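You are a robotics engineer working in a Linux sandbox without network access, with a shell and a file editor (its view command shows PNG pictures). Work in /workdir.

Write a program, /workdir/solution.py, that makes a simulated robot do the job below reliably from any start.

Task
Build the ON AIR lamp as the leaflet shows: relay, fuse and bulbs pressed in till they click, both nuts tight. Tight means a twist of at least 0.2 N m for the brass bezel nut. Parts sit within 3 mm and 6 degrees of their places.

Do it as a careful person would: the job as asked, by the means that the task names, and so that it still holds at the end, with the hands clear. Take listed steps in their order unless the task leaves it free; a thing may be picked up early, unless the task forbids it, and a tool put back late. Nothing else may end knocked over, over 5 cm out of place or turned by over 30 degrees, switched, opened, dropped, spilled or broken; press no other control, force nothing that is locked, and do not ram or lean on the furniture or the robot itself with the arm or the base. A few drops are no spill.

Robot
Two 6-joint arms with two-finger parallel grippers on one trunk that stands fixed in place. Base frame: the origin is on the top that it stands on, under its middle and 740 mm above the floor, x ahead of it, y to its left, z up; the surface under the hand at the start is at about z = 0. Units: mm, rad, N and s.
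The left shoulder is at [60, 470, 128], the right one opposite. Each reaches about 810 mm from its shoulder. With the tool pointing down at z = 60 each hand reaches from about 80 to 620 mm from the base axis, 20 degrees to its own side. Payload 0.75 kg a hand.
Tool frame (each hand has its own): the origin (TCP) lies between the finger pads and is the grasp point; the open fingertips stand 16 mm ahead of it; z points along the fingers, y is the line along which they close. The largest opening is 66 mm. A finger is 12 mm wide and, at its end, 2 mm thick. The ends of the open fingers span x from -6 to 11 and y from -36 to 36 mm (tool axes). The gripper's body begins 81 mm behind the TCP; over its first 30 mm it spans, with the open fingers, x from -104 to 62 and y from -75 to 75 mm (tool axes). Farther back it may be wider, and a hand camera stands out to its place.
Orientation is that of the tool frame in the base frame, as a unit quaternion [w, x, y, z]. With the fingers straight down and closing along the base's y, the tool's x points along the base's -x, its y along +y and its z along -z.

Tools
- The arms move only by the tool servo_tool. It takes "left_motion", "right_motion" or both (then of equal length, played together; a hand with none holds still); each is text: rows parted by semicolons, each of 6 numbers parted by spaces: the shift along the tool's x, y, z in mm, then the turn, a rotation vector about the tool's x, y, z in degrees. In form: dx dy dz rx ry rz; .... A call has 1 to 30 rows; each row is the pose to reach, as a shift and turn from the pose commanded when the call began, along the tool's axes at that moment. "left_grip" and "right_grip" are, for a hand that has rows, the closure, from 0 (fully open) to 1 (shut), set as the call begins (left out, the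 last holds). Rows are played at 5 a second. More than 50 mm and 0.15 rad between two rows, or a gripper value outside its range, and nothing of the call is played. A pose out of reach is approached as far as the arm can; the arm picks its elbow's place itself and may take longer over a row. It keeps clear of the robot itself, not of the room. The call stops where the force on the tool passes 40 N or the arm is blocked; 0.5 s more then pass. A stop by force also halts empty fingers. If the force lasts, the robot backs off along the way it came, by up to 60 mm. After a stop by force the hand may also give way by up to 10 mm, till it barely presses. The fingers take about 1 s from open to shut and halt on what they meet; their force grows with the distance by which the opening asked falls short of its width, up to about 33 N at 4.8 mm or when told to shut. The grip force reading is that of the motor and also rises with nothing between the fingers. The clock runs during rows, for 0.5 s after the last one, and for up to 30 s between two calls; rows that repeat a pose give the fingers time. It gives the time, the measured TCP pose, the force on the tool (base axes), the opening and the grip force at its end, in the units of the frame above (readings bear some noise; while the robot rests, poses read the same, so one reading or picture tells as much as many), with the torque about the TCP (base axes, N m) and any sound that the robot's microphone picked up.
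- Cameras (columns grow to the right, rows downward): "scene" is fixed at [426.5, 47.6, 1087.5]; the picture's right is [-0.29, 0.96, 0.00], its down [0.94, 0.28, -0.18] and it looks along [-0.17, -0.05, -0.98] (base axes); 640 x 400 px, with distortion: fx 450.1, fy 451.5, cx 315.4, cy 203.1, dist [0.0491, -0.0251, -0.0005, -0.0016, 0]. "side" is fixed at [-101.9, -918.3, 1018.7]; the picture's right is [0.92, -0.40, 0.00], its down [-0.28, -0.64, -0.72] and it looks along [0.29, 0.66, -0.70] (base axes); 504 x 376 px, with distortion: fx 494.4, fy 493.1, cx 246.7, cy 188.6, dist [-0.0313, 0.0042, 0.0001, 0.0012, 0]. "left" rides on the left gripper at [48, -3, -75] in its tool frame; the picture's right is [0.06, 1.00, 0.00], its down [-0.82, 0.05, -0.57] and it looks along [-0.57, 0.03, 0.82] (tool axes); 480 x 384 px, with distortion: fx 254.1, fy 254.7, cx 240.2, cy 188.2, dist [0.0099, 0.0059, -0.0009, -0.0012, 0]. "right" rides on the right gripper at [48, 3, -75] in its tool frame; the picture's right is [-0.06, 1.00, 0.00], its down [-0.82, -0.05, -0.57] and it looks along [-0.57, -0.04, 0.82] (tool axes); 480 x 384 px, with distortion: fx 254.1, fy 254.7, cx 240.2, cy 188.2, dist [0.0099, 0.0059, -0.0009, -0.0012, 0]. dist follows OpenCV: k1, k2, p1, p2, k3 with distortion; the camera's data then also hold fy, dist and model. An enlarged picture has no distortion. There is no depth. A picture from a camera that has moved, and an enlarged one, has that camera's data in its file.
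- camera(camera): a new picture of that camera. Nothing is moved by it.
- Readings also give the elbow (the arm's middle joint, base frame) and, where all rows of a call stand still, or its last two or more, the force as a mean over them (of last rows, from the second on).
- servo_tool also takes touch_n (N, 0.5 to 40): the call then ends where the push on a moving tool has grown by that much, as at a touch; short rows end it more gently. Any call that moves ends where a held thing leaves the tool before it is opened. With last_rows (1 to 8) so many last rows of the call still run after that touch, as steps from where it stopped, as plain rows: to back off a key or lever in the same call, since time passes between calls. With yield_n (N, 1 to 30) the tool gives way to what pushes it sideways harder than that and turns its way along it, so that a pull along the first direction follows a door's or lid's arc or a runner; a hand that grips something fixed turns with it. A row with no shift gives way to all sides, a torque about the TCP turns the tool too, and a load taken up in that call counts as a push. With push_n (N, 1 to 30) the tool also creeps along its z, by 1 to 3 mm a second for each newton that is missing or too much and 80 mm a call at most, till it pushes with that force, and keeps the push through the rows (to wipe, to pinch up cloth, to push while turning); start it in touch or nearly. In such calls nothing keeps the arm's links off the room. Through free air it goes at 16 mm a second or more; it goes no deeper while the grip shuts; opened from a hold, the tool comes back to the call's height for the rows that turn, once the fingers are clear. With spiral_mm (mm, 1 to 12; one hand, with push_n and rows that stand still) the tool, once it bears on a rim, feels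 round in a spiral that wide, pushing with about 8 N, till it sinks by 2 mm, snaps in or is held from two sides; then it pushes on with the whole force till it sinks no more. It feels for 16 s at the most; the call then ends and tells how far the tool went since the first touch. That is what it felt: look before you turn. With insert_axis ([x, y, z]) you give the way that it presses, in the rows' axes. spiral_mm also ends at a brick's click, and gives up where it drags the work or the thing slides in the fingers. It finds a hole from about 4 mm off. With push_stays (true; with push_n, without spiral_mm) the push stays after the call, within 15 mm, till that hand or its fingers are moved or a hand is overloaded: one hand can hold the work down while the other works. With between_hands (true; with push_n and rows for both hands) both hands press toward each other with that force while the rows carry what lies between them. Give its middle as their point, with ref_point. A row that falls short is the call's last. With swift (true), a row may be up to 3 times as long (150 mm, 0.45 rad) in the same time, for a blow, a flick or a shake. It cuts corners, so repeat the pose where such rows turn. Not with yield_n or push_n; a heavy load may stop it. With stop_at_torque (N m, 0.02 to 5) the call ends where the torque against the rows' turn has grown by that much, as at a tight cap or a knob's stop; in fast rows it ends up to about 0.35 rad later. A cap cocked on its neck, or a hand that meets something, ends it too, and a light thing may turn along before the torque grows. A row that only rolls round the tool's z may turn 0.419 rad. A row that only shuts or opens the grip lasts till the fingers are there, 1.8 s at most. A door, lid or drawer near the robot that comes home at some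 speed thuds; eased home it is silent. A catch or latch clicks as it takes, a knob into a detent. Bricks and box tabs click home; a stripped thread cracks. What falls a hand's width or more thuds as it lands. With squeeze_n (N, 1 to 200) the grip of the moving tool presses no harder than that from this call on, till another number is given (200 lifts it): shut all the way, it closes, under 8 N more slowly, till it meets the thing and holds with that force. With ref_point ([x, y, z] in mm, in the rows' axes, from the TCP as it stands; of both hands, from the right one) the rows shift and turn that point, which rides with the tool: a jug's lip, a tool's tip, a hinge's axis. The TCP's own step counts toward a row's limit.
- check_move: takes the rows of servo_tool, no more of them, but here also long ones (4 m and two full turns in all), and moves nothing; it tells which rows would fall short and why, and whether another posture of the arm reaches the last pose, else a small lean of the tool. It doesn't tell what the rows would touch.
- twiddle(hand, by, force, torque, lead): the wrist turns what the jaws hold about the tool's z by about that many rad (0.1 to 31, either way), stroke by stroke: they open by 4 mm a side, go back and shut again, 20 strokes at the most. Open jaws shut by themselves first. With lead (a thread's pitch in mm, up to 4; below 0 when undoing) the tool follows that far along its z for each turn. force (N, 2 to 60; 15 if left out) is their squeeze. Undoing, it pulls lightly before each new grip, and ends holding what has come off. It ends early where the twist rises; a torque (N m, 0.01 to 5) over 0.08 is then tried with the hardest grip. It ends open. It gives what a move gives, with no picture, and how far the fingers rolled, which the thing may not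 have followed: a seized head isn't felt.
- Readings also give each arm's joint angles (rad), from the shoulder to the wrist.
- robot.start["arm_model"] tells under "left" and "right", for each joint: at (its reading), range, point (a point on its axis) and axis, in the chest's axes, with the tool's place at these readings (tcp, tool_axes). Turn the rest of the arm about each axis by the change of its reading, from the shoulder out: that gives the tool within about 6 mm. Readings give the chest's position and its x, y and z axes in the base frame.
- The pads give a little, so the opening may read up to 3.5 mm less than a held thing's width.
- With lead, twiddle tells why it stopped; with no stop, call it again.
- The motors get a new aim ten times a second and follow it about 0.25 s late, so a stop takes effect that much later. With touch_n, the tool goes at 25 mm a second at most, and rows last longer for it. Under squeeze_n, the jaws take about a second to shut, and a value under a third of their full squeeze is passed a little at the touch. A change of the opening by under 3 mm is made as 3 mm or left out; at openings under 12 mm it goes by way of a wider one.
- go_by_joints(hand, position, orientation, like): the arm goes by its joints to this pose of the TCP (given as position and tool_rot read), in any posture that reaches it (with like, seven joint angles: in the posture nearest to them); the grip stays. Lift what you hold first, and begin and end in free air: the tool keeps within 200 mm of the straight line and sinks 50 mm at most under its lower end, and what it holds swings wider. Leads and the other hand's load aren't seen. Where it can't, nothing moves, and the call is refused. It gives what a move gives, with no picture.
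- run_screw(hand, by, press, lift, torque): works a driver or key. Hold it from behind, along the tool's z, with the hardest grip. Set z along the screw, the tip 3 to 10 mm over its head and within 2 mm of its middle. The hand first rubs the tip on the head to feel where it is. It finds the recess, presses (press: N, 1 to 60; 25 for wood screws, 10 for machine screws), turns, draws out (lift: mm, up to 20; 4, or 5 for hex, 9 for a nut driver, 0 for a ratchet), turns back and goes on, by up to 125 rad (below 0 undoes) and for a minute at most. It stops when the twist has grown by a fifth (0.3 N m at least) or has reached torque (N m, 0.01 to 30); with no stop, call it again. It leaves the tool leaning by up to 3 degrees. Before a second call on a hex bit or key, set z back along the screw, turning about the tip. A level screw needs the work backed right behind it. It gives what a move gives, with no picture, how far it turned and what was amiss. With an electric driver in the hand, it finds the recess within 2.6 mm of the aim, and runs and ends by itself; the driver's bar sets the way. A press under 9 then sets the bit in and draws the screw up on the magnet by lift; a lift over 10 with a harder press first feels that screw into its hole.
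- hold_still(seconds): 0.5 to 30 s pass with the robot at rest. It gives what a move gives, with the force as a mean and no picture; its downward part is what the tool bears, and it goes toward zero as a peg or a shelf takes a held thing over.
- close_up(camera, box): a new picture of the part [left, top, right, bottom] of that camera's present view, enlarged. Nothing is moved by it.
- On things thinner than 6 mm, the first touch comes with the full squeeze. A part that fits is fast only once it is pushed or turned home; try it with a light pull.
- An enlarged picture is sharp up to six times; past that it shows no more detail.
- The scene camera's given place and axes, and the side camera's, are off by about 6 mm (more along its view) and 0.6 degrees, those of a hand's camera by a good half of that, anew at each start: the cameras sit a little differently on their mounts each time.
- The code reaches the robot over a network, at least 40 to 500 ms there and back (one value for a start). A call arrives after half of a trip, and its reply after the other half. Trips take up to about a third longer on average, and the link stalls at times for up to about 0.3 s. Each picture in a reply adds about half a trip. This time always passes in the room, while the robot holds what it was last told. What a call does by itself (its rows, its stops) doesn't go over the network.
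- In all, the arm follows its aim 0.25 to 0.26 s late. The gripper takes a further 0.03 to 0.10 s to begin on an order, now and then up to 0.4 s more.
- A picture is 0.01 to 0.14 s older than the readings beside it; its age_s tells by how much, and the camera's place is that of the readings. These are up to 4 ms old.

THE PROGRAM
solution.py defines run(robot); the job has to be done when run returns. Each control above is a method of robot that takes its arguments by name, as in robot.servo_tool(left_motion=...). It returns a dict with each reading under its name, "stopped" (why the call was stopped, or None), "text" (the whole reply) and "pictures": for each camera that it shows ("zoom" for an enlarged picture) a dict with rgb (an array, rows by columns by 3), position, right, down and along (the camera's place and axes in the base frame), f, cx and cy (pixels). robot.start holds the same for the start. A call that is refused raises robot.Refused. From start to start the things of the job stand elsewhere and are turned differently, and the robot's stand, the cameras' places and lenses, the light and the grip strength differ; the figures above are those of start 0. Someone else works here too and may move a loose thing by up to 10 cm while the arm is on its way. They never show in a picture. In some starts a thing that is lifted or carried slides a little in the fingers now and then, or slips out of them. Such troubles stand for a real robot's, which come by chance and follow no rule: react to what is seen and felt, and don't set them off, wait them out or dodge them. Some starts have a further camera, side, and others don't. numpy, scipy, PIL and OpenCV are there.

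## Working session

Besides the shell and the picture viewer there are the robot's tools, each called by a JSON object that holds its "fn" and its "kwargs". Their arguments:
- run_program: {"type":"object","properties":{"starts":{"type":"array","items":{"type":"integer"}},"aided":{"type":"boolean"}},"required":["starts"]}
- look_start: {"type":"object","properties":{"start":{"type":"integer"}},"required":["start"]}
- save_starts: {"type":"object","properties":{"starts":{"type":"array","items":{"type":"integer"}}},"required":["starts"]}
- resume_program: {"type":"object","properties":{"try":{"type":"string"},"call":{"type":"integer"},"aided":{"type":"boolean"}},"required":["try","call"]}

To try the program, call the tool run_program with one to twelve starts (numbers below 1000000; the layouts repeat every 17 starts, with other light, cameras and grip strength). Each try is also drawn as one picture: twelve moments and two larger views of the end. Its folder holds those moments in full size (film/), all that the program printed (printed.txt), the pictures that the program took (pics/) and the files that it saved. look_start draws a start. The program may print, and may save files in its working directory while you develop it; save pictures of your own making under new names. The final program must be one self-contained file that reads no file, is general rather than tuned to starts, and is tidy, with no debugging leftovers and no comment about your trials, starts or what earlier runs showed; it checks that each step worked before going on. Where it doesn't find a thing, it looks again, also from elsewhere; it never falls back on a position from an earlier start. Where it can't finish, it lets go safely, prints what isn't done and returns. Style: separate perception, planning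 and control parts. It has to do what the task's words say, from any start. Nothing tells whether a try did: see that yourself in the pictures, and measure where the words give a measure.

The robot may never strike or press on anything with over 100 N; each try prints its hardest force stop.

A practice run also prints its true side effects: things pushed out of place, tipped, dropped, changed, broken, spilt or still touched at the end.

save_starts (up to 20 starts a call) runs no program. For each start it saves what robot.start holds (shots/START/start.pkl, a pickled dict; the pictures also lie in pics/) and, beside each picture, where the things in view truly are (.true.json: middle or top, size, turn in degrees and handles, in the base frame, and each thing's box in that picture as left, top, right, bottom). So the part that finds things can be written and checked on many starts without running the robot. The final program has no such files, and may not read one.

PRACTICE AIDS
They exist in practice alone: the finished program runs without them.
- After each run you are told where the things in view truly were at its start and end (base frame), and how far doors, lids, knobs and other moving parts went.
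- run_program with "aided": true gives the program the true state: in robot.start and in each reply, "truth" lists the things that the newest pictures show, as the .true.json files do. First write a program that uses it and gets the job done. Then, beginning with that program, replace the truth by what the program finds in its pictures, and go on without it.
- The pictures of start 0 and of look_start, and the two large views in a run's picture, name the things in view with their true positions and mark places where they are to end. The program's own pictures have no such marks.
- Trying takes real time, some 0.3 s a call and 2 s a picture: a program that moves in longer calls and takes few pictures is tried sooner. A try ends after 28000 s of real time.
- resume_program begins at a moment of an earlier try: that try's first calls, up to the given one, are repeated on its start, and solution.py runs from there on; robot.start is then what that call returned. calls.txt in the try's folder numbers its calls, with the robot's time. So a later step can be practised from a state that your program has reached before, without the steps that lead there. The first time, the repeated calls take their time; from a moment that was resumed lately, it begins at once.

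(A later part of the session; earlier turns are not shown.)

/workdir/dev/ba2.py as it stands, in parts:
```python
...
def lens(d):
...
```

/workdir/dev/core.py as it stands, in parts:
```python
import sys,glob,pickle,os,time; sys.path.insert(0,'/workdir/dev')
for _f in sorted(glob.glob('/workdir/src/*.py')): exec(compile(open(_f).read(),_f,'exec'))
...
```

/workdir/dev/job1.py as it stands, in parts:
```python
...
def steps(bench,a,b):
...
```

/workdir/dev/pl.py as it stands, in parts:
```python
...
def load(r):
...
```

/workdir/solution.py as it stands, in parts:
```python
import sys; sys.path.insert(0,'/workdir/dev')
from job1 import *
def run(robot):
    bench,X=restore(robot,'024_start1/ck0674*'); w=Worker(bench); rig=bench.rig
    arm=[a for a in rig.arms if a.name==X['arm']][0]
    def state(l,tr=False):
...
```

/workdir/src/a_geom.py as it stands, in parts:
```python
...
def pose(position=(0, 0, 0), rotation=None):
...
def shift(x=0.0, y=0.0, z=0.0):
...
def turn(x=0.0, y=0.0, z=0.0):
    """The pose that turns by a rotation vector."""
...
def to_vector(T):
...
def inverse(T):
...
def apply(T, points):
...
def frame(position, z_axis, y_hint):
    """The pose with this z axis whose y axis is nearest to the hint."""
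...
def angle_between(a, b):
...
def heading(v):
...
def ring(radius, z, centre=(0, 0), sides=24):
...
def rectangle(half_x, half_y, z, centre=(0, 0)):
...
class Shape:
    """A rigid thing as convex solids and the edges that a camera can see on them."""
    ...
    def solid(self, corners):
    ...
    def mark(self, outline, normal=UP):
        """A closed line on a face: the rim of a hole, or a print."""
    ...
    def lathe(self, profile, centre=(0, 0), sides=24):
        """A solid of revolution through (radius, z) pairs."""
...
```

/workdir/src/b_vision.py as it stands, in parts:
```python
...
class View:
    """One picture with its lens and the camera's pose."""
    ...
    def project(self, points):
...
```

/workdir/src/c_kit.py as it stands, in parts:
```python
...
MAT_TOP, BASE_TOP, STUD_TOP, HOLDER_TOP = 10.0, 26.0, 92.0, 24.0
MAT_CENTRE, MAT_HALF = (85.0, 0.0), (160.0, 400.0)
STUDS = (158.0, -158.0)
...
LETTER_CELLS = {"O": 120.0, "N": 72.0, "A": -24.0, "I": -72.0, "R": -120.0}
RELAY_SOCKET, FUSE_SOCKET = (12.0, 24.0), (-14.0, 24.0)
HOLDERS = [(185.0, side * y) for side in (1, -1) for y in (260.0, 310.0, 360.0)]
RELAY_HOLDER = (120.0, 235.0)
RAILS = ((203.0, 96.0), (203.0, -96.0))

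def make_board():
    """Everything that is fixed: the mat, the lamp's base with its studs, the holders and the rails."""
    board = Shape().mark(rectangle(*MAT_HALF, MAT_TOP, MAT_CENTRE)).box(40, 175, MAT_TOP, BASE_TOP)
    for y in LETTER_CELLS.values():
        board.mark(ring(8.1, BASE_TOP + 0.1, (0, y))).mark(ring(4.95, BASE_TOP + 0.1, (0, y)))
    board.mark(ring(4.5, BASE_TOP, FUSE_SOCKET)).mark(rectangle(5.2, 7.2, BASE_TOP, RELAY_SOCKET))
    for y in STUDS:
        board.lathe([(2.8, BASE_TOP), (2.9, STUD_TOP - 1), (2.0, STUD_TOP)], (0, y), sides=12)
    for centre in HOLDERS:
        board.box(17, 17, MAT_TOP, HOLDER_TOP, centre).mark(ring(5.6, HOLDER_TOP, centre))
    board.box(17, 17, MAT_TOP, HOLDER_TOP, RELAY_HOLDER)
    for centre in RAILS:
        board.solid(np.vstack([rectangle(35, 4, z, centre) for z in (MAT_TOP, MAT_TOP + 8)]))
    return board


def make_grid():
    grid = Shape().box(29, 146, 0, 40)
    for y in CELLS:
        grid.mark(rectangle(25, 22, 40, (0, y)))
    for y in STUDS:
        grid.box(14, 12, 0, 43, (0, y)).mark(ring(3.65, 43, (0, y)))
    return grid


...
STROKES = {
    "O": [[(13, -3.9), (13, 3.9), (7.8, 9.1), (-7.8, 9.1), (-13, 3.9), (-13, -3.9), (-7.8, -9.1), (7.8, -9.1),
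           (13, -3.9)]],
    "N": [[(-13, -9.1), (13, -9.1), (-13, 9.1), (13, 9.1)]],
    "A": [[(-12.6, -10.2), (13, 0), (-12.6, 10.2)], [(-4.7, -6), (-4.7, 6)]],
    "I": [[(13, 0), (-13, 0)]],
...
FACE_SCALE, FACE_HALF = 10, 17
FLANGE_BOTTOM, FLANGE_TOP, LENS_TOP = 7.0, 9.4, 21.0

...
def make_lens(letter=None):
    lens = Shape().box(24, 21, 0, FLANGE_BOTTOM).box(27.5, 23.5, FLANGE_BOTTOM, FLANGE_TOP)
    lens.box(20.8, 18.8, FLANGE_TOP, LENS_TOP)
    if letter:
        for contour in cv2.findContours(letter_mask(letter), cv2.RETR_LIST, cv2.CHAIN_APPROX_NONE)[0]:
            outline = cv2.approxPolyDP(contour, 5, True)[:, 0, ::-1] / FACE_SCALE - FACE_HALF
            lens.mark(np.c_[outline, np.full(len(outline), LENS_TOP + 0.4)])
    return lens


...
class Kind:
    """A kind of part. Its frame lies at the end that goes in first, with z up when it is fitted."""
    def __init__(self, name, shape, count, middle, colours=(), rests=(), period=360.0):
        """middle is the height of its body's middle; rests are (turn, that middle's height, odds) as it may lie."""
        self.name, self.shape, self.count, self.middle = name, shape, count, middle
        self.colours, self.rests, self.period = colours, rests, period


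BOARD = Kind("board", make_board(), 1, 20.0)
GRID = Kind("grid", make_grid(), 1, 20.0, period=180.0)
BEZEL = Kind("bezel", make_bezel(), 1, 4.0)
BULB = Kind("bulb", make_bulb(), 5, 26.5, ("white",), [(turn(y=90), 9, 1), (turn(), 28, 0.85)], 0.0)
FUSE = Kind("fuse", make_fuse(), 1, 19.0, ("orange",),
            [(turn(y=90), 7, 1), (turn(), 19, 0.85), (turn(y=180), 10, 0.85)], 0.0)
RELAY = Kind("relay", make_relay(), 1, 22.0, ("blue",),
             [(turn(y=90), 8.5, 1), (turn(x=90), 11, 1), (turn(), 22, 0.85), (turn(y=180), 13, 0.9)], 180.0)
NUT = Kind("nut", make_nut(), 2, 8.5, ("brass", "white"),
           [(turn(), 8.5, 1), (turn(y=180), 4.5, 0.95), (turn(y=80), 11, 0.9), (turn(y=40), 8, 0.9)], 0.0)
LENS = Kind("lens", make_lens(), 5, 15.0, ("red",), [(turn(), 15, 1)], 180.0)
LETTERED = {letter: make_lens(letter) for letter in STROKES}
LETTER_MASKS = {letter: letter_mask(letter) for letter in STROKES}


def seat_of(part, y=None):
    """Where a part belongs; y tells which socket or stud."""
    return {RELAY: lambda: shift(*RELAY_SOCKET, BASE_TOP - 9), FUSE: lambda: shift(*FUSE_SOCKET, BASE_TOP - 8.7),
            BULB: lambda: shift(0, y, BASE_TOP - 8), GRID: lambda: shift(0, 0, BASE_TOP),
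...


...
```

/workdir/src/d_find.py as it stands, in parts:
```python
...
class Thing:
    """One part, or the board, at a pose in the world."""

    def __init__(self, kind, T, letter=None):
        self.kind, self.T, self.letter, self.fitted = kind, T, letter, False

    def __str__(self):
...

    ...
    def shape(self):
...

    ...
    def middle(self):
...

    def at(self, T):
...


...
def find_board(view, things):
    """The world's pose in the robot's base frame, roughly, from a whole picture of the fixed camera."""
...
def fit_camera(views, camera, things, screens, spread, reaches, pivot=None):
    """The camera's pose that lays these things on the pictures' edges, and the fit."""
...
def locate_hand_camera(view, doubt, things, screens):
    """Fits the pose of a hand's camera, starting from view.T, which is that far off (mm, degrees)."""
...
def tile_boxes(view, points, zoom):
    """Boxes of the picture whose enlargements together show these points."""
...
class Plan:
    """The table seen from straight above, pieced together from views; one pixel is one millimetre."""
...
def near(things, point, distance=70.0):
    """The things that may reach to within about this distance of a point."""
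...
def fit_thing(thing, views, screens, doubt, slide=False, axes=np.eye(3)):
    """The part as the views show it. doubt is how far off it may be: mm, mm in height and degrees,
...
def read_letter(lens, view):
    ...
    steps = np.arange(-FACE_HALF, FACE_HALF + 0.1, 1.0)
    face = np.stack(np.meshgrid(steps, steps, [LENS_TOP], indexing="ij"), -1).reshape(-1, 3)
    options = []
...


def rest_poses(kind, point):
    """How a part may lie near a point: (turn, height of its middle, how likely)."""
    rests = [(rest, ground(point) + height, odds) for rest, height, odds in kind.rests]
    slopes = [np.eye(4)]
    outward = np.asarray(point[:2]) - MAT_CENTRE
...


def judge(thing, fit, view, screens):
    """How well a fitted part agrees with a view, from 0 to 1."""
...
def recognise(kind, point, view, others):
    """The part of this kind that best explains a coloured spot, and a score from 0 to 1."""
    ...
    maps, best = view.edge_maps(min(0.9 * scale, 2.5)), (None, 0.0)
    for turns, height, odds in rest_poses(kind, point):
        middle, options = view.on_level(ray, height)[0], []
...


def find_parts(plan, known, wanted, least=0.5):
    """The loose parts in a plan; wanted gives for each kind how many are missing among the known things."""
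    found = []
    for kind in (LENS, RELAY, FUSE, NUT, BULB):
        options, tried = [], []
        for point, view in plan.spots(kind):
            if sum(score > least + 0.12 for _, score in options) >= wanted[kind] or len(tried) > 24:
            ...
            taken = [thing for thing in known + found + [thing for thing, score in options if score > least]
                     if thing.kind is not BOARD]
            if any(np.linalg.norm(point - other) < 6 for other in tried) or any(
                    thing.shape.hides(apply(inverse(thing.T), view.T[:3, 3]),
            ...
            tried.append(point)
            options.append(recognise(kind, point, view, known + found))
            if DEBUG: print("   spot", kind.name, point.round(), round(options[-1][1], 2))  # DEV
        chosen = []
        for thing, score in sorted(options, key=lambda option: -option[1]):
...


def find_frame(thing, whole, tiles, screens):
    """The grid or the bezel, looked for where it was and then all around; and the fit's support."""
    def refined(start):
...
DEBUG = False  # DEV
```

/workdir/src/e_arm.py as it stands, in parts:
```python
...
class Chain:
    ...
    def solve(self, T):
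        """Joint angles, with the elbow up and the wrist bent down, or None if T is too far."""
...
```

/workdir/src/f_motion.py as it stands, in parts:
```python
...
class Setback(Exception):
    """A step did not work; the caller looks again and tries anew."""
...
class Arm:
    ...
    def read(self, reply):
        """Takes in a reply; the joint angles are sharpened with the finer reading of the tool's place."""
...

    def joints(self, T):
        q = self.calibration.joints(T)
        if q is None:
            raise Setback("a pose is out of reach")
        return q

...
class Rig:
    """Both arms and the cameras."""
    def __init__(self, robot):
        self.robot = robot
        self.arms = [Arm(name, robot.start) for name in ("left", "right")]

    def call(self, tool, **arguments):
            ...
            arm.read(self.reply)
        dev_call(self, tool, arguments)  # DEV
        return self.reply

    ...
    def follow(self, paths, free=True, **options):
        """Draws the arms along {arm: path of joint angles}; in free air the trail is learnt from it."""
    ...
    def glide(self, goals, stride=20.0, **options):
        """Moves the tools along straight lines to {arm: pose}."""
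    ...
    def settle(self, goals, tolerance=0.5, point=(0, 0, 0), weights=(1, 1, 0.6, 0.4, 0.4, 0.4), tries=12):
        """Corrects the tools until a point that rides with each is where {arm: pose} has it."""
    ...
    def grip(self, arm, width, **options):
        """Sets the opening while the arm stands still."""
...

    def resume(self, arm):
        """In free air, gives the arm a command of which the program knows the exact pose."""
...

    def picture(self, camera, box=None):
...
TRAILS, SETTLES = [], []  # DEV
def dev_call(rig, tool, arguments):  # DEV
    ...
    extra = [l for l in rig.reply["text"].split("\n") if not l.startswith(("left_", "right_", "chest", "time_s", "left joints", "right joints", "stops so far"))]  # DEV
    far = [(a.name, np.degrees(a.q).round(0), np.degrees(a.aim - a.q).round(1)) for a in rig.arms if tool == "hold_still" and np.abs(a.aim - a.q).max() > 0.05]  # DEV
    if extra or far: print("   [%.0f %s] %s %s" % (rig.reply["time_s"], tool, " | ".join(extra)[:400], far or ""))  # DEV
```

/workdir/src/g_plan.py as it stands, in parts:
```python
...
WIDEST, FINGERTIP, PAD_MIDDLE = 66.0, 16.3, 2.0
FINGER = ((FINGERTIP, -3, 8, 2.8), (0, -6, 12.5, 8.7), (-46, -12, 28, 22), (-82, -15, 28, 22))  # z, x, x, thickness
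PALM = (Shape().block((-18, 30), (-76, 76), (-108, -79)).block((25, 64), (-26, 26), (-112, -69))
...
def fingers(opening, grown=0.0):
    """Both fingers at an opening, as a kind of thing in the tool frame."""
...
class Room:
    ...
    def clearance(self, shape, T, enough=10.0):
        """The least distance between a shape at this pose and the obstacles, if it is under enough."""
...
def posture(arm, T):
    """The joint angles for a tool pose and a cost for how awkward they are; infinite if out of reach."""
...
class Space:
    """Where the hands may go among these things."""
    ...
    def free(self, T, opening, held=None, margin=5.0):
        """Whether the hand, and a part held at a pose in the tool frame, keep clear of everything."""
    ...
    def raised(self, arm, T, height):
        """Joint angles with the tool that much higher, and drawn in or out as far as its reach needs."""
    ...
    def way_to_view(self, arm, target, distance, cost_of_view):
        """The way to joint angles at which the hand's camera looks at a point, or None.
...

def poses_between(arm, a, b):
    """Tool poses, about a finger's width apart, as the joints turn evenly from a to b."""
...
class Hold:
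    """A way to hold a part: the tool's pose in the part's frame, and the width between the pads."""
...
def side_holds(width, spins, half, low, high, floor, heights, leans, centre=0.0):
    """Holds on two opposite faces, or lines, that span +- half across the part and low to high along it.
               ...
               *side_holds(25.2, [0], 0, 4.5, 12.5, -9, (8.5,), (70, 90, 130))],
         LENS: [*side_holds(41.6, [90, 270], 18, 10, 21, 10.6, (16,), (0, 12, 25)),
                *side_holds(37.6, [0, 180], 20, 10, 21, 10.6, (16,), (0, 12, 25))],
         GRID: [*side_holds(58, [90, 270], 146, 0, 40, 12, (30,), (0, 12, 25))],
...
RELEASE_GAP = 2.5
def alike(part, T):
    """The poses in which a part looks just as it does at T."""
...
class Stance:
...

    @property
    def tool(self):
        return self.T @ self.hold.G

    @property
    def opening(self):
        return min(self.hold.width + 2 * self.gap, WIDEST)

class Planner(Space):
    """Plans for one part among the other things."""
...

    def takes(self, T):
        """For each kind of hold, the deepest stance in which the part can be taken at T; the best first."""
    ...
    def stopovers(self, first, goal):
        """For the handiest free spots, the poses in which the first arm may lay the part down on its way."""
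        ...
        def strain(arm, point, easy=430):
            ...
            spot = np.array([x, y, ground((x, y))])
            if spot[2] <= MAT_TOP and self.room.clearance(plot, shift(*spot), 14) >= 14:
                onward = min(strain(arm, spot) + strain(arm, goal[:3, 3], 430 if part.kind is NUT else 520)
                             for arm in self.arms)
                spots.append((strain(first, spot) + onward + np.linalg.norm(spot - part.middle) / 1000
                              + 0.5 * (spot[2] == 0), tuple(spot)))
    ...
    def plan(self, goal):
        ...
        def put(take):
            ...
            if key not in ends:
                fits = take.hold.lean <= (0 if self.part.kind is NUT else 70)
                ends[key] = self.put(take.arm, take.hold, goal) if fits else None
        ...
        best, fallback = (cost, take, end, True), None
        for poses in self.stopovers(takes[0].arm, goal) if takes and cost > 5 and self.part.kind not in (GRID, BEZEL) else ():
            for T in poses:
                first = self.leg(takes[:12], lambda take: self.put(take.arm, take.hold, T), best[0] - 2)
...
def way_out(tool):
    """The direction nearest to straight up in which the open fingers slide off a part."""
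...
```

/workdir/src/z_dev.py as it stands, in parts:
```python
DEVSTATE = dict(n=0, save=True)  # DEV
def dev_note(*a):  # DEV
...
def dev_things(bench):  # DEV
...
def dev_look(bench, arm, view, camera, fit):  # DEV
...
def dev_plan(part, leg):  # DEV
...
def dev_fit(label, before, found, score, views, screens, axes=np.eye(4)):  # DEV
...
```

```bash
cd /workdir; cp -r src src_old; cat > dev/ed.py <<'E'
def sub(f,a,b):
    f='/workdir/src/'+f; s=open(f).read(); assert s.count(a)==1,(f,a,s.count(a)); open(f,'w').write(s.replace(a,b))
def cut(f,a,b,new):
    """replace from a up to (not including) b"""
    f='/workdir/src/'+f; s=open(f).read(); assert s.count(a)==1,(f,a,s.count(a)); i=s.index(a); j=len(s) if b is None else s.index(b,i+1)
    open(f,'w').write(s[:i]+new+s[j:])
E
python - <<'E'
import sys; sys.path.insert(0,'dev')
from ed import *
cut('c_kit.py','def make_board():','def make_grid','''def make_board():
    """The mat with its holders and rails."""
    board = Shape().mark(rectangle(*MAT_HALF, MAT_TOP, MAT_CENTRE))
    for centre in HOLDERS:
        board.box(17, 17, MAT_TOP, HOLDER_TOP, centre).mark(ring(5.6, HOLDER_TOP, centre))
    board.box(17, 17, MAT_TOP, HOLDER_TOP, RELAY_HOLDER)
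    for centre in RAILS:
        board.solid(np.vstack([rectangle(35, 4, z, centre) for z in (MAT_TOP, MAT_TOP + 8)]))
    return board


def make_base():
    base = Shape().box(40, 175, MAT_TOP, BASE_TOP)
    for y in LETTER_CELLS.values():
        base.mark(ring(8.1, BASE_TOP + 0.1, (0, y))).mark(ring(4.95, BASE_TOP + 0.1, (0, y)))
    base.mark(ring(4.5, BASE_TOP, FUSE_SOCKET)).mark(rectangle(5.2, 7.2, BASE_TOP, RELAY_SOCKET))
    for y in STUDS:
        base.lathe([(2.8, BASE_TOP), (2.9, STUD_TOP - 1), (2.0, STUD_TOP)], (0, y), sides=12)
    return base


''')
sub('c_kit.py','FLANGE_BOTTOM, FLANGE_TOP, LENS_TOP = 7.0, 9.4, 21.0','FLANGE_BOTTOM, FLANGE_TOP, LENS_TOP, LETTER_TOP = 6.5, 9.4, 20.5, 22.0')
sub('c_kit.py','''box(24, 21, 0, FLANGE_BOTTOM).box(27.5, 23.5, FLANGE_BOTTOM, FLANGE_TOP)
    lens.box(20.8, 18.8,''','''box(24.3, 20.7, 0, FLANGE_BOTTOM).box(27.4, 23.4, FLANGE_BOTTOM, FLANGE_TOP)
    lens.box(20.8, 18.6,''')
sub('c_kit.py','LENS_TOP + 0.4)','LETTER_TOP)')
sub('c_kit.py','''        self.colours, self.rests, self.period = colours, rests, period
''','''        self.colours, self.rests, self.period = colours, rests, period
        self.height = max(corners[:, 2].max() for corners in shape.corners)
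''')
sub('c_kit.py','''GRID = Kind(''','''BASE = Kind("base", make_base(), 1, 20.0, period=180.0)
GRID = Kind(''')
cut('c_kit.py','def seat_of(',None,'''PINS, PARTS, FRAMES = (RELAY, FUSE, BULB), (LENS, RELAY, FUSE, NUT, BULB), (BASE, GRID, BEZEL)


class Seat:
    """Where a part belongs: a pose on the base or, for a lens, on the grid.

    The part begins to enter at the height entry over that pose, and it stays there by itself from the height safe.
    """

    def __init__(self, kind, place, entry, safe, letter=None):
        self.kind, self.T, self.entry, self.safe, self.letter = kind, shift(*place), entry, safe, letter
        self.carrier = GRID if kind is LENS else BASE

    def __str__(self):
        return f"{self.kind.name} {self.letter}" if self.letter else self.kind.name


# The leaflet's steps. Within one the order is free; inner places come first, as they are harder to reach.
STEPS = [[Seat(RELAY, (*RELAY_SOCKET, BASE_TOP - 9), 9, 6), Seat(FUSE, (*FUSE_SOCKET, BASE_TOP - 8.7), 8.7, 5)],
         [Seat(BULB, (0, LETTER_CELLS[letter], BASE_TOP - 8), 8, 4.5) for letter in "ANIOR"],
         [Seat(GRID, (0, 0, BASE_TOP), STUD_TOP - BASE_TOP, 4)],
         [Seat(LENS, (0, LETTER_CELLS[letter], 40 - FLANGE_BOTTOM), FLANGE_BOTTOM, 4, letter) for letter in "ANIOR"],
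         [Seat(BEZEL, (0, 0, BASE_TOP + 43), STUD_TOP - BASE_TOP - 43, 4)],
         [Seat(NUT, (0, y, BASE_TOP + 51), STUD_TOP - BASE_TOP - 51, 10) for y in STUDS]]
THREAD = 6.0  # A nut slides down its stud to this height over its seat.


def ground(point, things=()):
    """The height of the table, the mat or the highest of these frames under a point."""
    z = MAT_TOP if (np.abs(np.asarray(point[:2]) - MAT_CENTRE) < MAT_HALF).all() else 0.0
    for thing in things:
        corner = thing.shape.corners[0].max(0)
        if thing.kind in FRAMES and (np.abs(apply(inverse(thing.T), point)[:2]) < corner[:2]).all():
            z = max(z, thing.T[2, 3] + corner[2])
    return z
''')
sub('c_kit.py','''for letter in STROKES}


PINS''','''for letter in STROKES}
PINS''')
sub('d_find.py','[LENS_TOP], indexing','[LETTER_TOP], indexing')
sub('d_find.py','''def rest_poses(kind, point):
    """How a part may lie near a point: (turn, height of its middle, how likely)."""
    rests = [(rest, ground(point) + height, odds) for rest, height, odds in kind.rests]
''','''def rest_poses(kind, point, others):
    """How a part may lie near a point: (turns, height of its middle, how likely)."""
    rests = [(rest, level + height, odds) for level in {ground(point), ground(point, others)}
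             for rest, height, odds in kind.rests]
''')
sub('d_find.py','in rest_poses(kind, point):','in rest_poses(kind, point, screens):')
sub('d_find.py','''def find_parts(plan, known, wanted, least=0.5):
    """The loose parts in a plan; wanted gives for each kind how many are missing among the known things."""
    found = []
    for kind in (LENS, RELAY, FUSE, NUT, BULB):
        options, tried = [], []
''','''def find_parts(plan, known, false_spots=(), least=0.5):
    """The parts in a plan that are missing among the known things."""
    found, wanted = [], {kind: kind.count - sum(thing.kind is kind for thing in known) for kind in PARTS}
    for kind in PARTS:
        options, tried = [], []
''')
sub('d_find.py','''                     if thing.kind is not BOARD]
''','''                     if thing.kind in PARTS or thing.kind is GRID and not thing.fitted and kind.colours[-1] == "white"]
''')
sub('d_find.py','''            options.append(recognise(kind, point, view, known + found))
''','''            thing, score = recognise(kind, point, view, known + found)
            if thing and not any(np.linalg.norm((thing.middle - spot)[:2]) < 10 for spot in false_spots):
                options.append((thing, score))
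''')
sub('d_find.py','''            if DEBUG: print("   spot", kind.name, point.round(), round(options[-1][1], 2))  # DEV
''','''            if DEBUG: print("   spot", kind.name, point.round(), round(score, 2))  # DEV
''')
sub('d_find.py','"""The grid or the bezel, looked for','"""The base, the grid or the bezel, looked for')
sub('d_find.py','''        self.kind, self.T, self.letter, self.fitted = kind, T, letter, False
''','''        self.kind, self.T, self.letter = kind, T, letter
        self.fitted, self.failures = kind is BASE, 0
''')
sub('d_find.py','"""One part, or the board, at a pose in the world."""','"""The board, the base or a part at a pose in the world."""')
sub('f_motion.py','''        self.robot = robot
''','''        self.robot, self.clicks = robot, 0
''')
sub('f_motion.py','''        dev_call(self''','''        self.clicks += any(line.startswith("heard") and ("snap" in line or "click" in line)
                           for line in self.reply["text"].splitlines())
        dev_call(self''')
sub('f_motion.py','''    def resume(self, arm):''','''    def roll(self, arm, angle, stride, **options):
        """Turns the hand about its own axis by the last joint alone; tells whether it got all the way."""
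        step = np.eye(6)[5] * arm.chain.sense * np.radians(angle)
        count = int(np.ceil(abs(angle) / stride))
        return self.play({arm: [arm.aim + step * min(k / count, 1) for k in range(1, count + 3)]}, **options)

    def resume(self, arm):''')
sub('f_motion.py','''    def joints(self, T):
        q = self.calibration''','''    @property
    def roll(self):
        """The last joint's angle about the tool's z, in degrees."""
        return np.degrees(self.chain.sense * self.q[5])

    def joints(self, T):
        q = self.calibration''')
sub('g_plan.py','''side_holds(41.6, [90, 270], 18, 10, 21, 10.6,''','''side_holds(41.6, [90, 270], 18, 10, 20.5, 10.6,''')
sub('g_plan.py','''side_holds(37.6, [0, 180], 20, 10, 21, 10.6,''','''side_holds(37.2, [0, 180], 20, 10, 20.5, 10.6,''')
sub('g_plan.py','''            if spot[2] <= MAT_TOP and self.room.clearance(plot, shift(*spot), 14) >= 14:
                onward = min(strain(arm, spot) + strain(arm, goal[:3, 3], 430 if part.kind is NUT else 520)
                             for arm in self.arms)
''','''            if self.room.clearance(plot, shift(*spot), 14) >= 14:
                onward = min(strain(arm, spot) + strain(arm, goal[:3, 3], 520) for arm in self.arms)
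''')
sub('g_plan.py','(0 if self.part.kind is NUT else 70)','(50 if self.part.kind is NUT else 70)')
sub('g_plan.py','''        for poses in self.stopovers(takes[0].arm, goal) if takes and cost > 5 and self.part.kind not in (GRID, BEZEL) else ():
''','''        for poses in self.stopovers(takes[0].arm, goal) if takes and cost > 5 and self.part.kind in PARTS else ():
''')
sub('g_plan.py','''    def takes(self, T):''','''    def upright(self, point, tip, opening, at_work):
        """An arm, the one at work if that will do, and its pose straight down with a tip of the tool at a point."""
        options = []
        for arm, yaw in itertools.product(self.arms, range(0, 360, 15)):
            tool = shift(*point) @ turn(z=yaw) @ DOWN @ shift(*-np.asarray(tip))
            q, cost = posture(arm, tool)
            if q is not None and self.free(tool, opening, margin=1.0):
                options.append((cost + 0.7 * (arm is not at_work) + 0.1 * abs(q[5] - arm.q[5]), arm, tool))
        return min(options, key=lambda option: option[0])[1:] if options else None

    def takes(self, T):''')
sub('g_plan.py','''FINGER = (''','''DOWN = turn(y=180)
FINGER = (''')
E
cat > src/h_bench.py <<'E'


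# ======================================================================================
# Perception, part 3: keeping track of the things on the bench.
# ======================================================================================

AREA = np.array([[-160, -520], [320, 520]])
# Where each hand's camera looks to learn the arm: x, y toward its own side, distance, turn and lean.
SURVEY_LOOKS = ((40, 110, 230, 0, 0), (150, 260, 230, -70, 0), (20, 100, 190, 80, 0), (0, 40, 190, 20, -35),
                (160, 280, 210, 30, -20), (100, 60, 210, -100, 10), (10, 110, 180, -30, 25), (0, 120, 170, 160, 0))


class Bench:
    """What the program knows of the things, and the looks by which it learns it."""

    def __init__(self, rig):
        self.rig, self.scene, self.misses = rig, None, []
        self.things = [Thing(BOARD, np.eye(4)), Thing(BASE, np.eye(4)), Thing(GRID, shift(110, 0, MAT_TOP)),
                       Thing(BEZEL, shift(RAILS[0][0], 0, MAT_TOP + 8))]

    def loose(self, seat):
        """The known parts that would suit a seat."""
        return [thing for thing in self.things
                if thing.kind is seat.kind and thing.letter == seat.letter and not thing.fitted]

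    def others(self, part):
        return [thing for thing in self.things if thing is not part]

    def carrier(self, seat):
        return next(thing for thing in self.things if thing.kind is seat.carrier)

    def place_of(self, seat):
        return self.carrier(seat).T @ seat.T

    def space(self, without=None):
        return Space(self.rig.arms, self.others(without))

    def travel(self, arm, q, grasp=None, **options):
        """Takes the arm to these joint angles on a free way."""
        way = self.space(grasp and grasp.part).way(arm, q, grasp and grasp.held)
        if way is None:
            raise Setback("there is no free way for the arm")
        self.rig.swing(arm, way, **options)

    def park(self, arm):
        """Takes the arm to its own side, out of the fixed camera's view and the other arm's way."""
        q = arm.chain.solve(shift(260, 560 * arm.side, 220) @ DOWN)
        if np.abs(q - arm.q).max() > 0.05:
            if self.scene is None:
                self.rig.swing(arm, [q])
            else:
                self.travel(arm, q)

    def employ(self, arm):
        for other in self.rig.arms:
            if other is not arm:
                self.park(other)

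    def survey(self):
        """Finds the lamp, and every part that is not fitted yet, with the fixed camera."""
        for arm in self.rig.arms:
            self.park(arm)
        whole = View(self.rig.picture("scene"), self.scene)
        if self.scene is None:
            whole.T = inverse(find_board(whole, self.things)) @ whole.given
        points = [(x, y, 15) for x in range(*AREA[:, 0], 30) for y in range(*AREA[:, 1], 30)]
        tiles = [View(self.rig.picture("scene", box), whole.T) for box in tile_boxes(whole, np.array(points), 3)]
        if self.scene is None:
            self.place_cameras(whole, tiles)
        plan = Plan(tiles, *AREA)
        for view in tiles:
            view.level = plan.level
        self.follow_frames(whole, tiles)
        self.things = [thing for thing in self.things if thing.fitted or thing.kind not in PARTS
                       or still_there(thing, tiles, near(self.things[:4], thing.middle))]
        self.things += find_parts(plan, self.things, self.false_spots())
        dev_things(self)  # DEV

    def false_spots(self):
        """Places where close looks have twice found nothing."""
        return [spot for spot in self.misses if sum(np.linalg.norm(spot - other) < 10 for other in self.misses) > 1]

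    def place_cameras(self, whole, tiles):
        """Ties the fixed camera, and through it the robot, to the board."""
        pivot = (90, 0, 20)
        camera, _ = fit_camera(tiles, whole.T, self.things, (), [10, 10, 10, 1, 1, 1], (12, 8, 5, 4), pivot)
        camera, fit = fit_camera(tiles, camera, self.things[:2], self.things[2:], [5, 5, 5, 0.5, 0.5, 0.5], (4, 3, 2),
                                 pivot)
        if fit.support < 0.5:
            raise Setback("the lamp's base is not in sight")
        self.scene = camera
        for view in tiles + [whole]:
            view.T = camera
        base = camera @ inverse(whole.given)
        for arm in self.rig.arms:
            arm.calibration.base = level(base)

    def follow_frames(self, whole, tiles):
        """Finds the lamp by its topmost frame, and the frames that are still loose."""
        frames = self.things[1:4]
        top = [thing for thing in frames if thing.fitted][-1]
        for thing in [top] + [thing for thing in frames if not thing.fitted]:
            screens = [other for other in self.things[:4] if other is not thing and not (other.fitted and thing.fitted)]
            found, support = find_frame(thing, whole, tiles, screens)
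            motion = found.T @ inverse(thing.T)
            dev_note("frame", thing, support, to_vector(inverse(thing.T) @ found.T))  # DEV
            if thing is not top:
                thing.T = found.T
            elif support > 0.6 and displacement(level(motion), top) > 3:
                self.move_lamp(level(motion))

    def move_lamp(self, motion):
        dev_note("LAMP MOVED", to_vector(motion))  # DEV
        for thing in self.things:
            if thing.fitted:
                thing.T = motion @ thing.T

    def search(self, seat):
        """Looks over the table with the hands' cameras until a part for this seat is found."""
        self.misses = []
        for arm in self.rig.arms:
            self.employ(arm)
            for y, x in itertools.product((60, 220, 380), (-110, 40, 190)):
                if not self.loose(seat):
                    point = np.array([x, y * arm.side, MAT_TOP])
                    way = self.space().way_to_view(arm, point, 270, view_cost(arm, [], 0, 45))
                    if way:
                        self.rig.swing(arm, way, grip=WIDEST)
                        self.things += find_parts(Plan([self.look(arm)], point[:2] - 170, point[:2] + 170), self.things)

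    def look(self, arm, grasp=None, learn=True):
        """A view from the hand's camera. What it shows of the board and the base refines the arm's calibration."""
        self.rig.call("hold_still", seconds=0.5)
        calibration = arm.calibration
        view = View(self.rig.picture(arm.name), calibration.camera(arm.q))
        riding = [Thing(fingers(round(arm.width), 1.5), np.eye(4))] + ([grasp.held] if grasp else [])
        doubt = calibration.doubt(arm.q)
        marks = self.things[:4 if doubt[1] > 0.4 else 2]

        def screens(camera):
            tool = camera @ inverse(calibration.seat())
            return [thing.at(tool @ thing.T) for thing in riding] + [
                thing for thing in self.others(grasp and grasp.part) if thing not in marks]
        DEVSTATE["look"] = ""  # DEV
        if learn:
            camera, fit = locate_hand_camera(view, doubt, marks, screens)
            dev_look(self, arm, view, camera, fit)  # DEV
            if fit.support > 0.42 and fit.count > 60:
                calibration.add(arm.q, camera, 4 * fit.covariance)
        view.T = calibration.camera(arm.q)
        view.screens = [riding[0].at(arm.tool)]
        return view

    def calibrate(self, arm):
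        """Learns where the arm truly is, from views of the board in different postures."""
        for x, y, distance, yaw, lean in SURVEY_LOOKS:
            seat = arm.calibration.seat()
            camera = turn(z=yaw * arm.side) @ turn(y=lean) @ DOWN @ pose(rotation=seat[:3, :3])
            tool = shift(*((x, y * arm.side, 20) - distance * camera[:3, 2])) @ camera @ inverse(seat)
            tool[2, 3] = max(tool[2, 3], 130)
            q, _ = posture(arm, tool)
            if q is not None:
                self.rig.swing(arm, [q])
                self.look(arm)
        self.park(arm)
        if len(arm.calibration.sightings) < 4:
            raise Setback(f"the {arm.name} hand's camera does not find the board")

    def view_of(self, arm, part, earlier, slant=0, leeway=45):
        """A view of a part from close by, from another direction than the earlier views."""
        way = self.space().way_to_view(arm, part.middle, 165 if part.kind in PARTS else 230,
                                       view_cost(arm, earlier, slant, leeway))
        if way is None:
            raise Setback(f"the {part} cannot be looked at")
        self.rig.swing(arm, way, grip=WIDEST)
        return self.look(arm)

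    def examine(self, arm, part):
        """Measures where a loose part lies, from two sides; gives the views."""
        views, screens = [], near(self.others(part), part.middle, 70 if part.kind in PARTS else 250)
        for _ in range(2):
            views.append(self.view_of(arm, part, views))
        found, score = measure_loose(part, views, screens)
        dev_fit("examine", part, found, score, views, screens)  # DEV
        if score < 0.55:
            if part.kind in PARTS:
                self.misses.append(part.middle)
                self.things.remove(part)
            raise Setback(f"the {part} is not where it was seen")
        part.T = found.T
        return views

    def in_hand(self, grasp, learn=True):
        """Measures anew how a part sits in the fingers; gives the view."""
        arm = grasp.arm
        view = self.look(arm, grasp, learn)
        if arm.width < 0.5 * grasp.hold.width:
            raise Setback(f"the {grasp.part} has slipped out of the fingers")
        found, score = measure_held(grasp.placed, arm.tool, view)
        dev_fit("in hand", grasp.placed, found, score, [view], [], arm.tool)  # DEV
        if score < 0.4:
            raise Setback(f"the {grasp.part} is not in the fingers as it was taken")
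        grasp.held = found.at(inverse(arm.tool) @ found.T)
        return view

    def sight_seat(self, seat, view, part):
        """Where a view shows a seat to be; the part is in the picture as given. The lamp stands loose on the mat."""
        carrier = self.carrier(seat)
        screens = [part] + [thing for thing in self.things if thing.fitted and thing is not carrier]
        found, fit = fit_thing(carrier, [view], screens, (0.6, 0.6, 0.05, 0.02, 0.02, 0.2))
        if fit.count > 40 and fit.support < 0.7:
            wide = fit_thing(carrier, [view], screens, (5.0, 5.0, 0.05, 0.02, 0.02, 2.0), slide=True)
            found, fit = wide if wide[1].support > fit.support + 0.2 else (found, fit)
            if fit.support < 0.35:
                raise Setback("the lamp is not where it was")
        motion = level(found.T @ inverse(carrier.T))
        goal = motion @ self.place_of(seat)
        dev_note("seat", goal[:2, 3] - self.place_of(seat)[:2, 3], fit.support, fit.count)  # DEV
        if np.linalg.norm(goal[:2, 3] - self.place_of(seat)[:2, 3]) > 1.5 and fit.support > 0.7 and fit.count > 60:
            self.move_lamp(motion)
        return goal

    def inspect(self, arm, part, seat):
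        """How high a part that was let go stands over its seat, by slanting views."""
        views = []
        for _ in range(2):
            views.append(self.view_of(arm, part, views, 45, 15))
            goal = self.sight_seat(seat, views[-1], part)
            expected = part.at(min(alike(part, goal), key=lambda T: np.abs(T - part.T)[:3, :3].sum()))
            screens = near(self.others(part), part.middle, 70 if part.kind in PARTS else 250)
            found, score = measure_seated(expected, views, screens, seat.entry)
            dev_fit("inspect", expected, found, score, views, screens)  # DEV
            if score > 0.6:
                break
        if score < 0.45:
            raise Setback(f"the {part} is not in its seat")
        part.T = found.T
        base = part.shape.corners[0]
        return float((apply(found.T, base) - apply(expected.T, base))[:, 2].max())


def level(T):
    """A pose without its height and its tilt."""
    return shift(*T[:2, 3]) @ turn(z=heading(T[:3, 0]))


def displacement(motion, thing):
    corners = apply(thing.T, thing.shape.corners[0])
    return np.linalg.norm(apply(motion, corners) - corners, axis=1).max()
E
python - <<'E'
import sys; sys.path.insert(0,'/workdir/dev')
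from ed import *
sub('d_find.py','''def find_frame(''','''def still_there(part, tiles, screens):
    """Whether the fixed camera's pictures show a loose part where it was."""
    view = min(tiles, key=lambda tile: np.abs(tile.project(part.middle)[0] / tile.size - 0.5).max())
    found, fit = fit_thing(part, [view], screens, (1.0, 1.0, 4.0))
    return judge(found, fit, view, screens) > 0.6


def measure_loose(part, views, screens):
    """A loose part as close views show it, and a score from 0 to 1."""
    spread = 10.0 if part.kind in PARTS else 2.0
    starts = [fit_thing(part, [view], screens, (4.0, 4.0, 0.7 * spread), slide=True)[0] for view in views]
    if part.kind in PARTS:
        starts += [recognise(part.kind, part.middle, view, screens)[0] for view in views]
    options = []
    for start in [part] + [start for start in starts if start and start.letter == part.letter]:
        for doubt in ((3.0, 3.0, spread), (1.5, 1.5, 0.6 * spread)):
            start, fit = fit_thing(start, views, screens, doubt)
        options.append((start, np.mean([judge(start, fit, view, screens) for view in views])))
    return max(options, key=lambda option: option[1])


def measure_held(part, tool, view):
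    """A held part as the hand's camera shows it, and a score. It may have slid or swung between the pads."""
    found, fit = fit_thing(part, [view], [], (0.6, 0.6, 0.6, 0.7, 1.5, 0.7), axes=tool[:3, :3])
    best, pads = (found, fit.support), tool @ shift(PAD_MIDDLE, 0, 10)
    for swing in (0, 20, -20, 40, -40) if fit.support < 0.72 else ():
        start = part.at(pads @ turn(y=swing) @ inverse(pads) @ part.T)
        start = fit_thing(start, [view], [], (4.0, 1.0, 4.0, 1.5, 12.0, 1.5), True, tool[:3, :3])[0]
        found, fit = fit_thing(start, [view], [], (1.0, 0.6, 1.0, 1.0, 3.0, 1.0), axes=tool[:3, :3])
        gripped = part.shape.clearance(apply(inverse(found.T) @ tool, [(PAD_MIDDLE, 0, z) for z in (0, 8, 15)])).min()
        score = fit.support * fit.count / (fit.count + 4) - 0.2 - 0.002 * abs(swing)
        if score > best[1] and gripped < 3:
            best = (found, score)
    return best


def measure_seated(part, views, screens, entry):
    """A part that stands in its seat, fully home or higher, as views show it; and a score from 0 to 1."""
    play, tilt = (0.4, 2.0) if part.kind in PINS + (NUT,) else (0.8, 3.0 if part.kind is LENS else 0.7)
    options = []
    for height in np.arange(0, min(entry, 14), 2.5):
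        start = part.at(shift(z=height) @ part.T)
        found, fit = fit_thing(start, views, screens, (play, play, 1.5, tilt, tilt, tilt))
        if np.linalg.norm((found.T - part.T)[:2, 3]) < 2.5:
            options.append((found, fit.support * fit.count / (fit.count + 4)))
    return max(options, key=lambda option: option[1] - 0.01 * (option[0].T - part.T)[2, 3], default=(part, 0.0))


def find_frame(''')
sub('g_plan.py','''def poses_between(''','''def view_cost(arm, earlier, slant, leeway):
    """A cost for camera poses: near this slant, well apart from earlier views, and not far for the arm."""
    def cost(camera, q):
        apart = min([angle_between(camera[:3, 2], view.T[:3, 2]) for view in earlier] + [50])
        return (50 - apart) / 10 + ((angle_between(camera[:3, 2], -UP) - slant) / leeway) ** 2 \\
            + 0.15 * np.abs(q - arm.q).sum()
    return cost


def poses_between(''')
E
cat > src/i_skills.py <<'E'


# ======================================================================================
# Control, part 3: taking, laying down, inserting, pressing and screwing on.
# ======================================================================================

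HOME = 1.6  # A part that is seen less than this over its seat is down on it.
CLICK_FORCES = (16, 24, 30)
NUT_OPENING, ROLL_RANGE, SNUG, TIGHT = 33.0, 165.0, 0.12, 0.33


def along(direction, distance, T):
    return shift(*distance * direction) @ T


class Grasp:
    """A part in a hand; held is that part in the tool frame, origin the tool's pose where it was taken."""

    def __init__(self, arm, part, held, hold):
        self.arm, self.part, self.held, self.hold = arm, part, held, hold
        self.origin = arm.tool

    @property
    def placed(self):
        return self.held.at(self.arm.tool @ self.held.T)


class Worker:
    """Carries out the legs that the planner gives."""

    def __init__(self, bench):
        self.bench, self.rig = bench, bench.rig
        self.grasp, self.arm = None, None

    def planner(self, part):
        return Planner(self.rig.arms, self.bench.things, part)

    def plan(self, part, seat):
        leg = self.planner(part).plan(self.bench.place_of(seat))
        if leg is None:
            raise Setback(f"the {part} cannot be taken where it lies")
        dev_plan(part, leg)  # DEV
        return leg

    def employ(self, arm):
        self.bench.employ(arm)
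        self.arm = arm
        return arm

    def hover(self, tool, height, **options):
        """Brings the tool to about this height over a pose."""
        stops = self.bench.space().raised(self.arm, tool, height)
        if not stops:
            raise Setback("a pose is out of reach")
        self.bench.travel(self.arm, stops[0], self.grasp, **options)

    def rise(self, direction=UP):
        """Draws the tool straight away, and a held frame clear off the studs; then on as far as the arm reaches."""
        arm, start, straight = self.arm, self.arm.tool, 18.0
        if self.grasp and self.grasp.part.kind in FRAMES:
            bottom = self.grasp.placed.T[:3, 3]
            straight = max(straight, (STUD_TOP + 8 - bottom[2]) * (ground(bottom, self.bench.things[1:2]) > MAT_TOP))
        path = [arm.calibration.joints(along(direction, step, start))
                for step in [4, *np.linspace(10, straight, int(straight / 9))]]
        path = [q for q in path if q is not None]
        path += self.bench.space().raised(arm, along(direction, straight, start), 27)
        self.rig.follow({arm: path or [arm.q]}, free=False)
        self.rig.resume(arm)

    def take(self, part, take, views):
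        """Closes the fingers on a part and lifts it."""
        arm, bench, rig = self.employ(take.arm), self.bench, self.rig
        self.hover(take.tool, 45, grip=WIDEST)
        view, screens = bench.look(arm), near(bench.others(part), part.middle, 250)
        seen, _ = fit_thing(part.at(take.T), [view] + views, screens, (1.0, 1.0, 2.0))
        _, last = fit_thing(seen, [view], screens, (0.3, 0.3, 0.5))
        dev_fit("hover", part.at(take.T), seen, judge(seen, last, view, screens), [view], screens)  # DEV
        if last.count > 30 and judge(seen, last, view, screens) < 0.4:
            raise Setback(f"the {part} has moved")
        tool = seen.T @ take.hold.G
        rig.glide({arm: along(way_out(tool), 20, tool)}, grip=take.opening)
        rig.settle({arm: along(way_out(tool), 20, tool)}, 1.2 if take.gap > 3 else 0.6, (0, 0, 12))
        rig.glide({arm: tool}, stride=6, free=False)
        rig.settle({arm: tool}, 0.7, (0, 0, 12), (1, 1, 1, 0.3, 0.3, 0.3), tries=4)
        held = part.at(inverse(arm.tool) @ seen.T)
        held.T[1, 3] += (inverse(take.hold.G) - held.T)[1] @ (0, 0, part.kind.middle, 1)
        off = to_vector(inverse(tool) @ arm.tool)[:3]  # DEV
        rig.grip(arm, 0)
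        dev_note("grasp off", off, "closed", arm.width, take.hold.width)  # DEV
        if not -4 < arm.width - take.hold.width < 2.5:
            rig.grip(arm, take.opening)
            raise Setback(f"the fingers missed the {part}")
        self.grasp = Grasp(arm, part, held, take.hold)
        self.rise(way_out(tool))
        bench.in_hand(self.grasp)

    def present(self, goal, height):
        """Carries the held part to this height over a pose; gives the pose that it will have there, and a view."""
        grasp = self.grasp
        hold = Hold(inverse(grasp.held.T), grasp.hold.width, grasp.hold.lean, 0.0)
        put = self.planner(grasp.part).put(self.arm, hold, goal)
        if put is None:
            raise Setback(f"the {grasp.part} cannot be put down as it is held")
        self.hover(put.tool, height)
        return put.T, self.bench.in_hand(grasp)

    def release(self):
        grasp = self.grasp
        self.rig.grip(self.arm, min(grasp.hold.width + 2 * RELEASE_GAP, WIDEST))
        grasp.part.T, self.grasp = grasp.placed.T, None
        self.rise(way_out(self.arm.tool))

    def set_down(self, tool):
        self.rig.glide({self.arm: along(UP, 3, tool)}, stride=10)
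        self.rig.glide({self.arm: along(UP, -0.5, tool)}, free=False)
        self.release()

    def put_back(self):
        """Lays the held part down where it was taken, however it sits in the fingers now."""
        grasp = self.grasp
        lowest = [apply(T, grasp.part.shape.cloud)[:, 2].min() for T in (grasp.part.T, grasp.origin @ grasp.held.T)]
        tool = along(UP, max(lowest[0] - lowest[1], 0), grasp.origin)
        self.hover(tool, 35)
        self.set_down(tool)

    def bring(self, part, seat):
        """Takes a part so that it can go into its seat, by way of a free spot where one hold cannot do it."""
        for _ in range(4):
            views = self.bench.examine(self.employ(self.plan(part, seat)[0].arm), part)
            take, put, last = self.plan(part, seat)
            self.take(part, take, views)
            if last:
                return
            T, _ = self.present(put.T, 35)
            self.set_down(T @ inverse(self.grasp.held.T))
        raise Setback(f"the {part} could not be laid out for its last leg")

    def height_over(self, tool):
        """How high the held part is over where it would be with the tool at this pose."""
        return (self.grasp.placed.T - tool @ self.grasp.held.T)[2, 3]

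    def dip(self, tool, entry, depth):
        """Lines the held part up just over its entry height, then lowers it by the shoulder joint alone,
        since every joint that turns adds its scatter."""
        arm, held = self.arm, self.grasp.held
        q = arm.joints(along(UP, entry, tool))
        tip, step = held.T[:3, 3], np.eye(6)[1] * 1e-3
        step = step / (apply(arm.calibration.tool(q), tip) - apply(arm.calibration.tool(q + step), tip))[2]
        start = arm.calibration.tool(q - 2.8 * step)
        turns = (0.3, 0.3, 0.2) if held.kind in PARTS else (1.2, 0.5, 2.8)
        self.rig.glide({arm: along(UP, 1.5, start)}, stride=6)
        left = self.rig.settle({arm: start}, 0.35 if held.kind in PINS else 0.45, tip, (1, 1, 0.4) + turns)
        way = self.height_over(tool) - entry + depth
        self.rig.follow({arm: [arm.q + share * way * step for share in (0.25, 0.5, 0.75, 1)]}, free=False)
        dev_note("lined up", left, SETTLES[-1][0], "sunk", entry - self.height_over(tool), arm.force)  # DEV

    def lower(self, tool, end):
        """Lowers the held part in short stages to this height over its goal, or until it bears on something."""
        while (height := self.height_over(tool)) > end + 1.0:
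            self.rig.glide({self.arm: along(UP, max(height - 7, end - 1.5), tool)}, stride=3.5, free=False)
            if height - self.height_over(tool) < 2.0:
                break

    def feel(self, force):
        """Feels round with the held part until it sinks."""
        self.rig.play({self.arm: [self.arm.aim] * 3}, spiral_mm=3, push_n=force,
                      insert_axis=[float(v) for v in -self.arm.tool[2, :3]])

    def insert(self, seat):
        """Lowers the held part into its seat and lets go of it."""
        grasp, bench = self.grasp, self.bench
        end = THREAD if seat.kind is NUT else 0.0
        for _ in range(3):
            planned = bench.place_of(seat)
            T, view = self.present(planned, seat.entry + 17)
            tool = bench.sight_seat(seat, view, grasp.placed) @ inverse(planned) @ T @ inverse(grasp.held.T)
            self.dip(tool, seat.entry, 3.5 if seat.kind in PINS else 5.5)
            if seat.kind in PINS:
                self.feel(20)
            else:
                if self.height_over(tool) < seat.entry - 1.0:
                    self.lower(tool, end)
                if self.height_over(tool) > seat.safe:
                    self.feel(8)
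                    if self.height_over(tool) < seat.entry - 1.0:
                        self.lower(tool, end)
            goal = tool @ grasp.held.T
            bench.in_hand(grasp, learn=False)
            off = (grasp.placed.T - goal)[:3, 3]
            dev_note("inserted", off, angle_between(grasp.placed.T[:3, 2], UP), self.arm.force)  # DEV
            if off[2] < seat.safe and np.linalg.norm(off[:2]) < 5:
                return self.release()
            self.rise()
        raise Setback(f"the {grasp.part} does not go into its seat")

    def stand_over(self, part, point, tip, opening):
        """Brings an arm straight down over a point; gives the tool's pose at that point."""
        found = self.planner(part).upright(point, tip, opening, self.arm)
        if found is None:
            raise Setback(f"the {part} cannot be reached from above")
        self.employ(found[0])
        self.hover(found[1], 30, grip=opening)
        return found[1]

    def press(self, part, forces):
        """Presses on a part's top with shut fingers, harder and harder until it clicks."""
        rig, tip, clicks = self.rig, (2.5, 0, FINGERTIP), self.rig.clicks
        tool = self.stand_over(part, apply(part.T, (0, 0, part.kind.height)), tip, 0)
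        arm = self.arm
        rig.grip(arm, 0)
        rig.glide({arm: along(UP, 4, tool)}, stride=8)
        rig.settle({arm: along(UP, 3, tool)}, 0.7, tip)
        for force in forces:
            rig.play({arm: [arm.aim] * 12}, push_n=force)
            drift = apply(arm.tool, tip) - apply(tool, tip)
            dev_note("pushed", force, drift, arm.force)  # DEV
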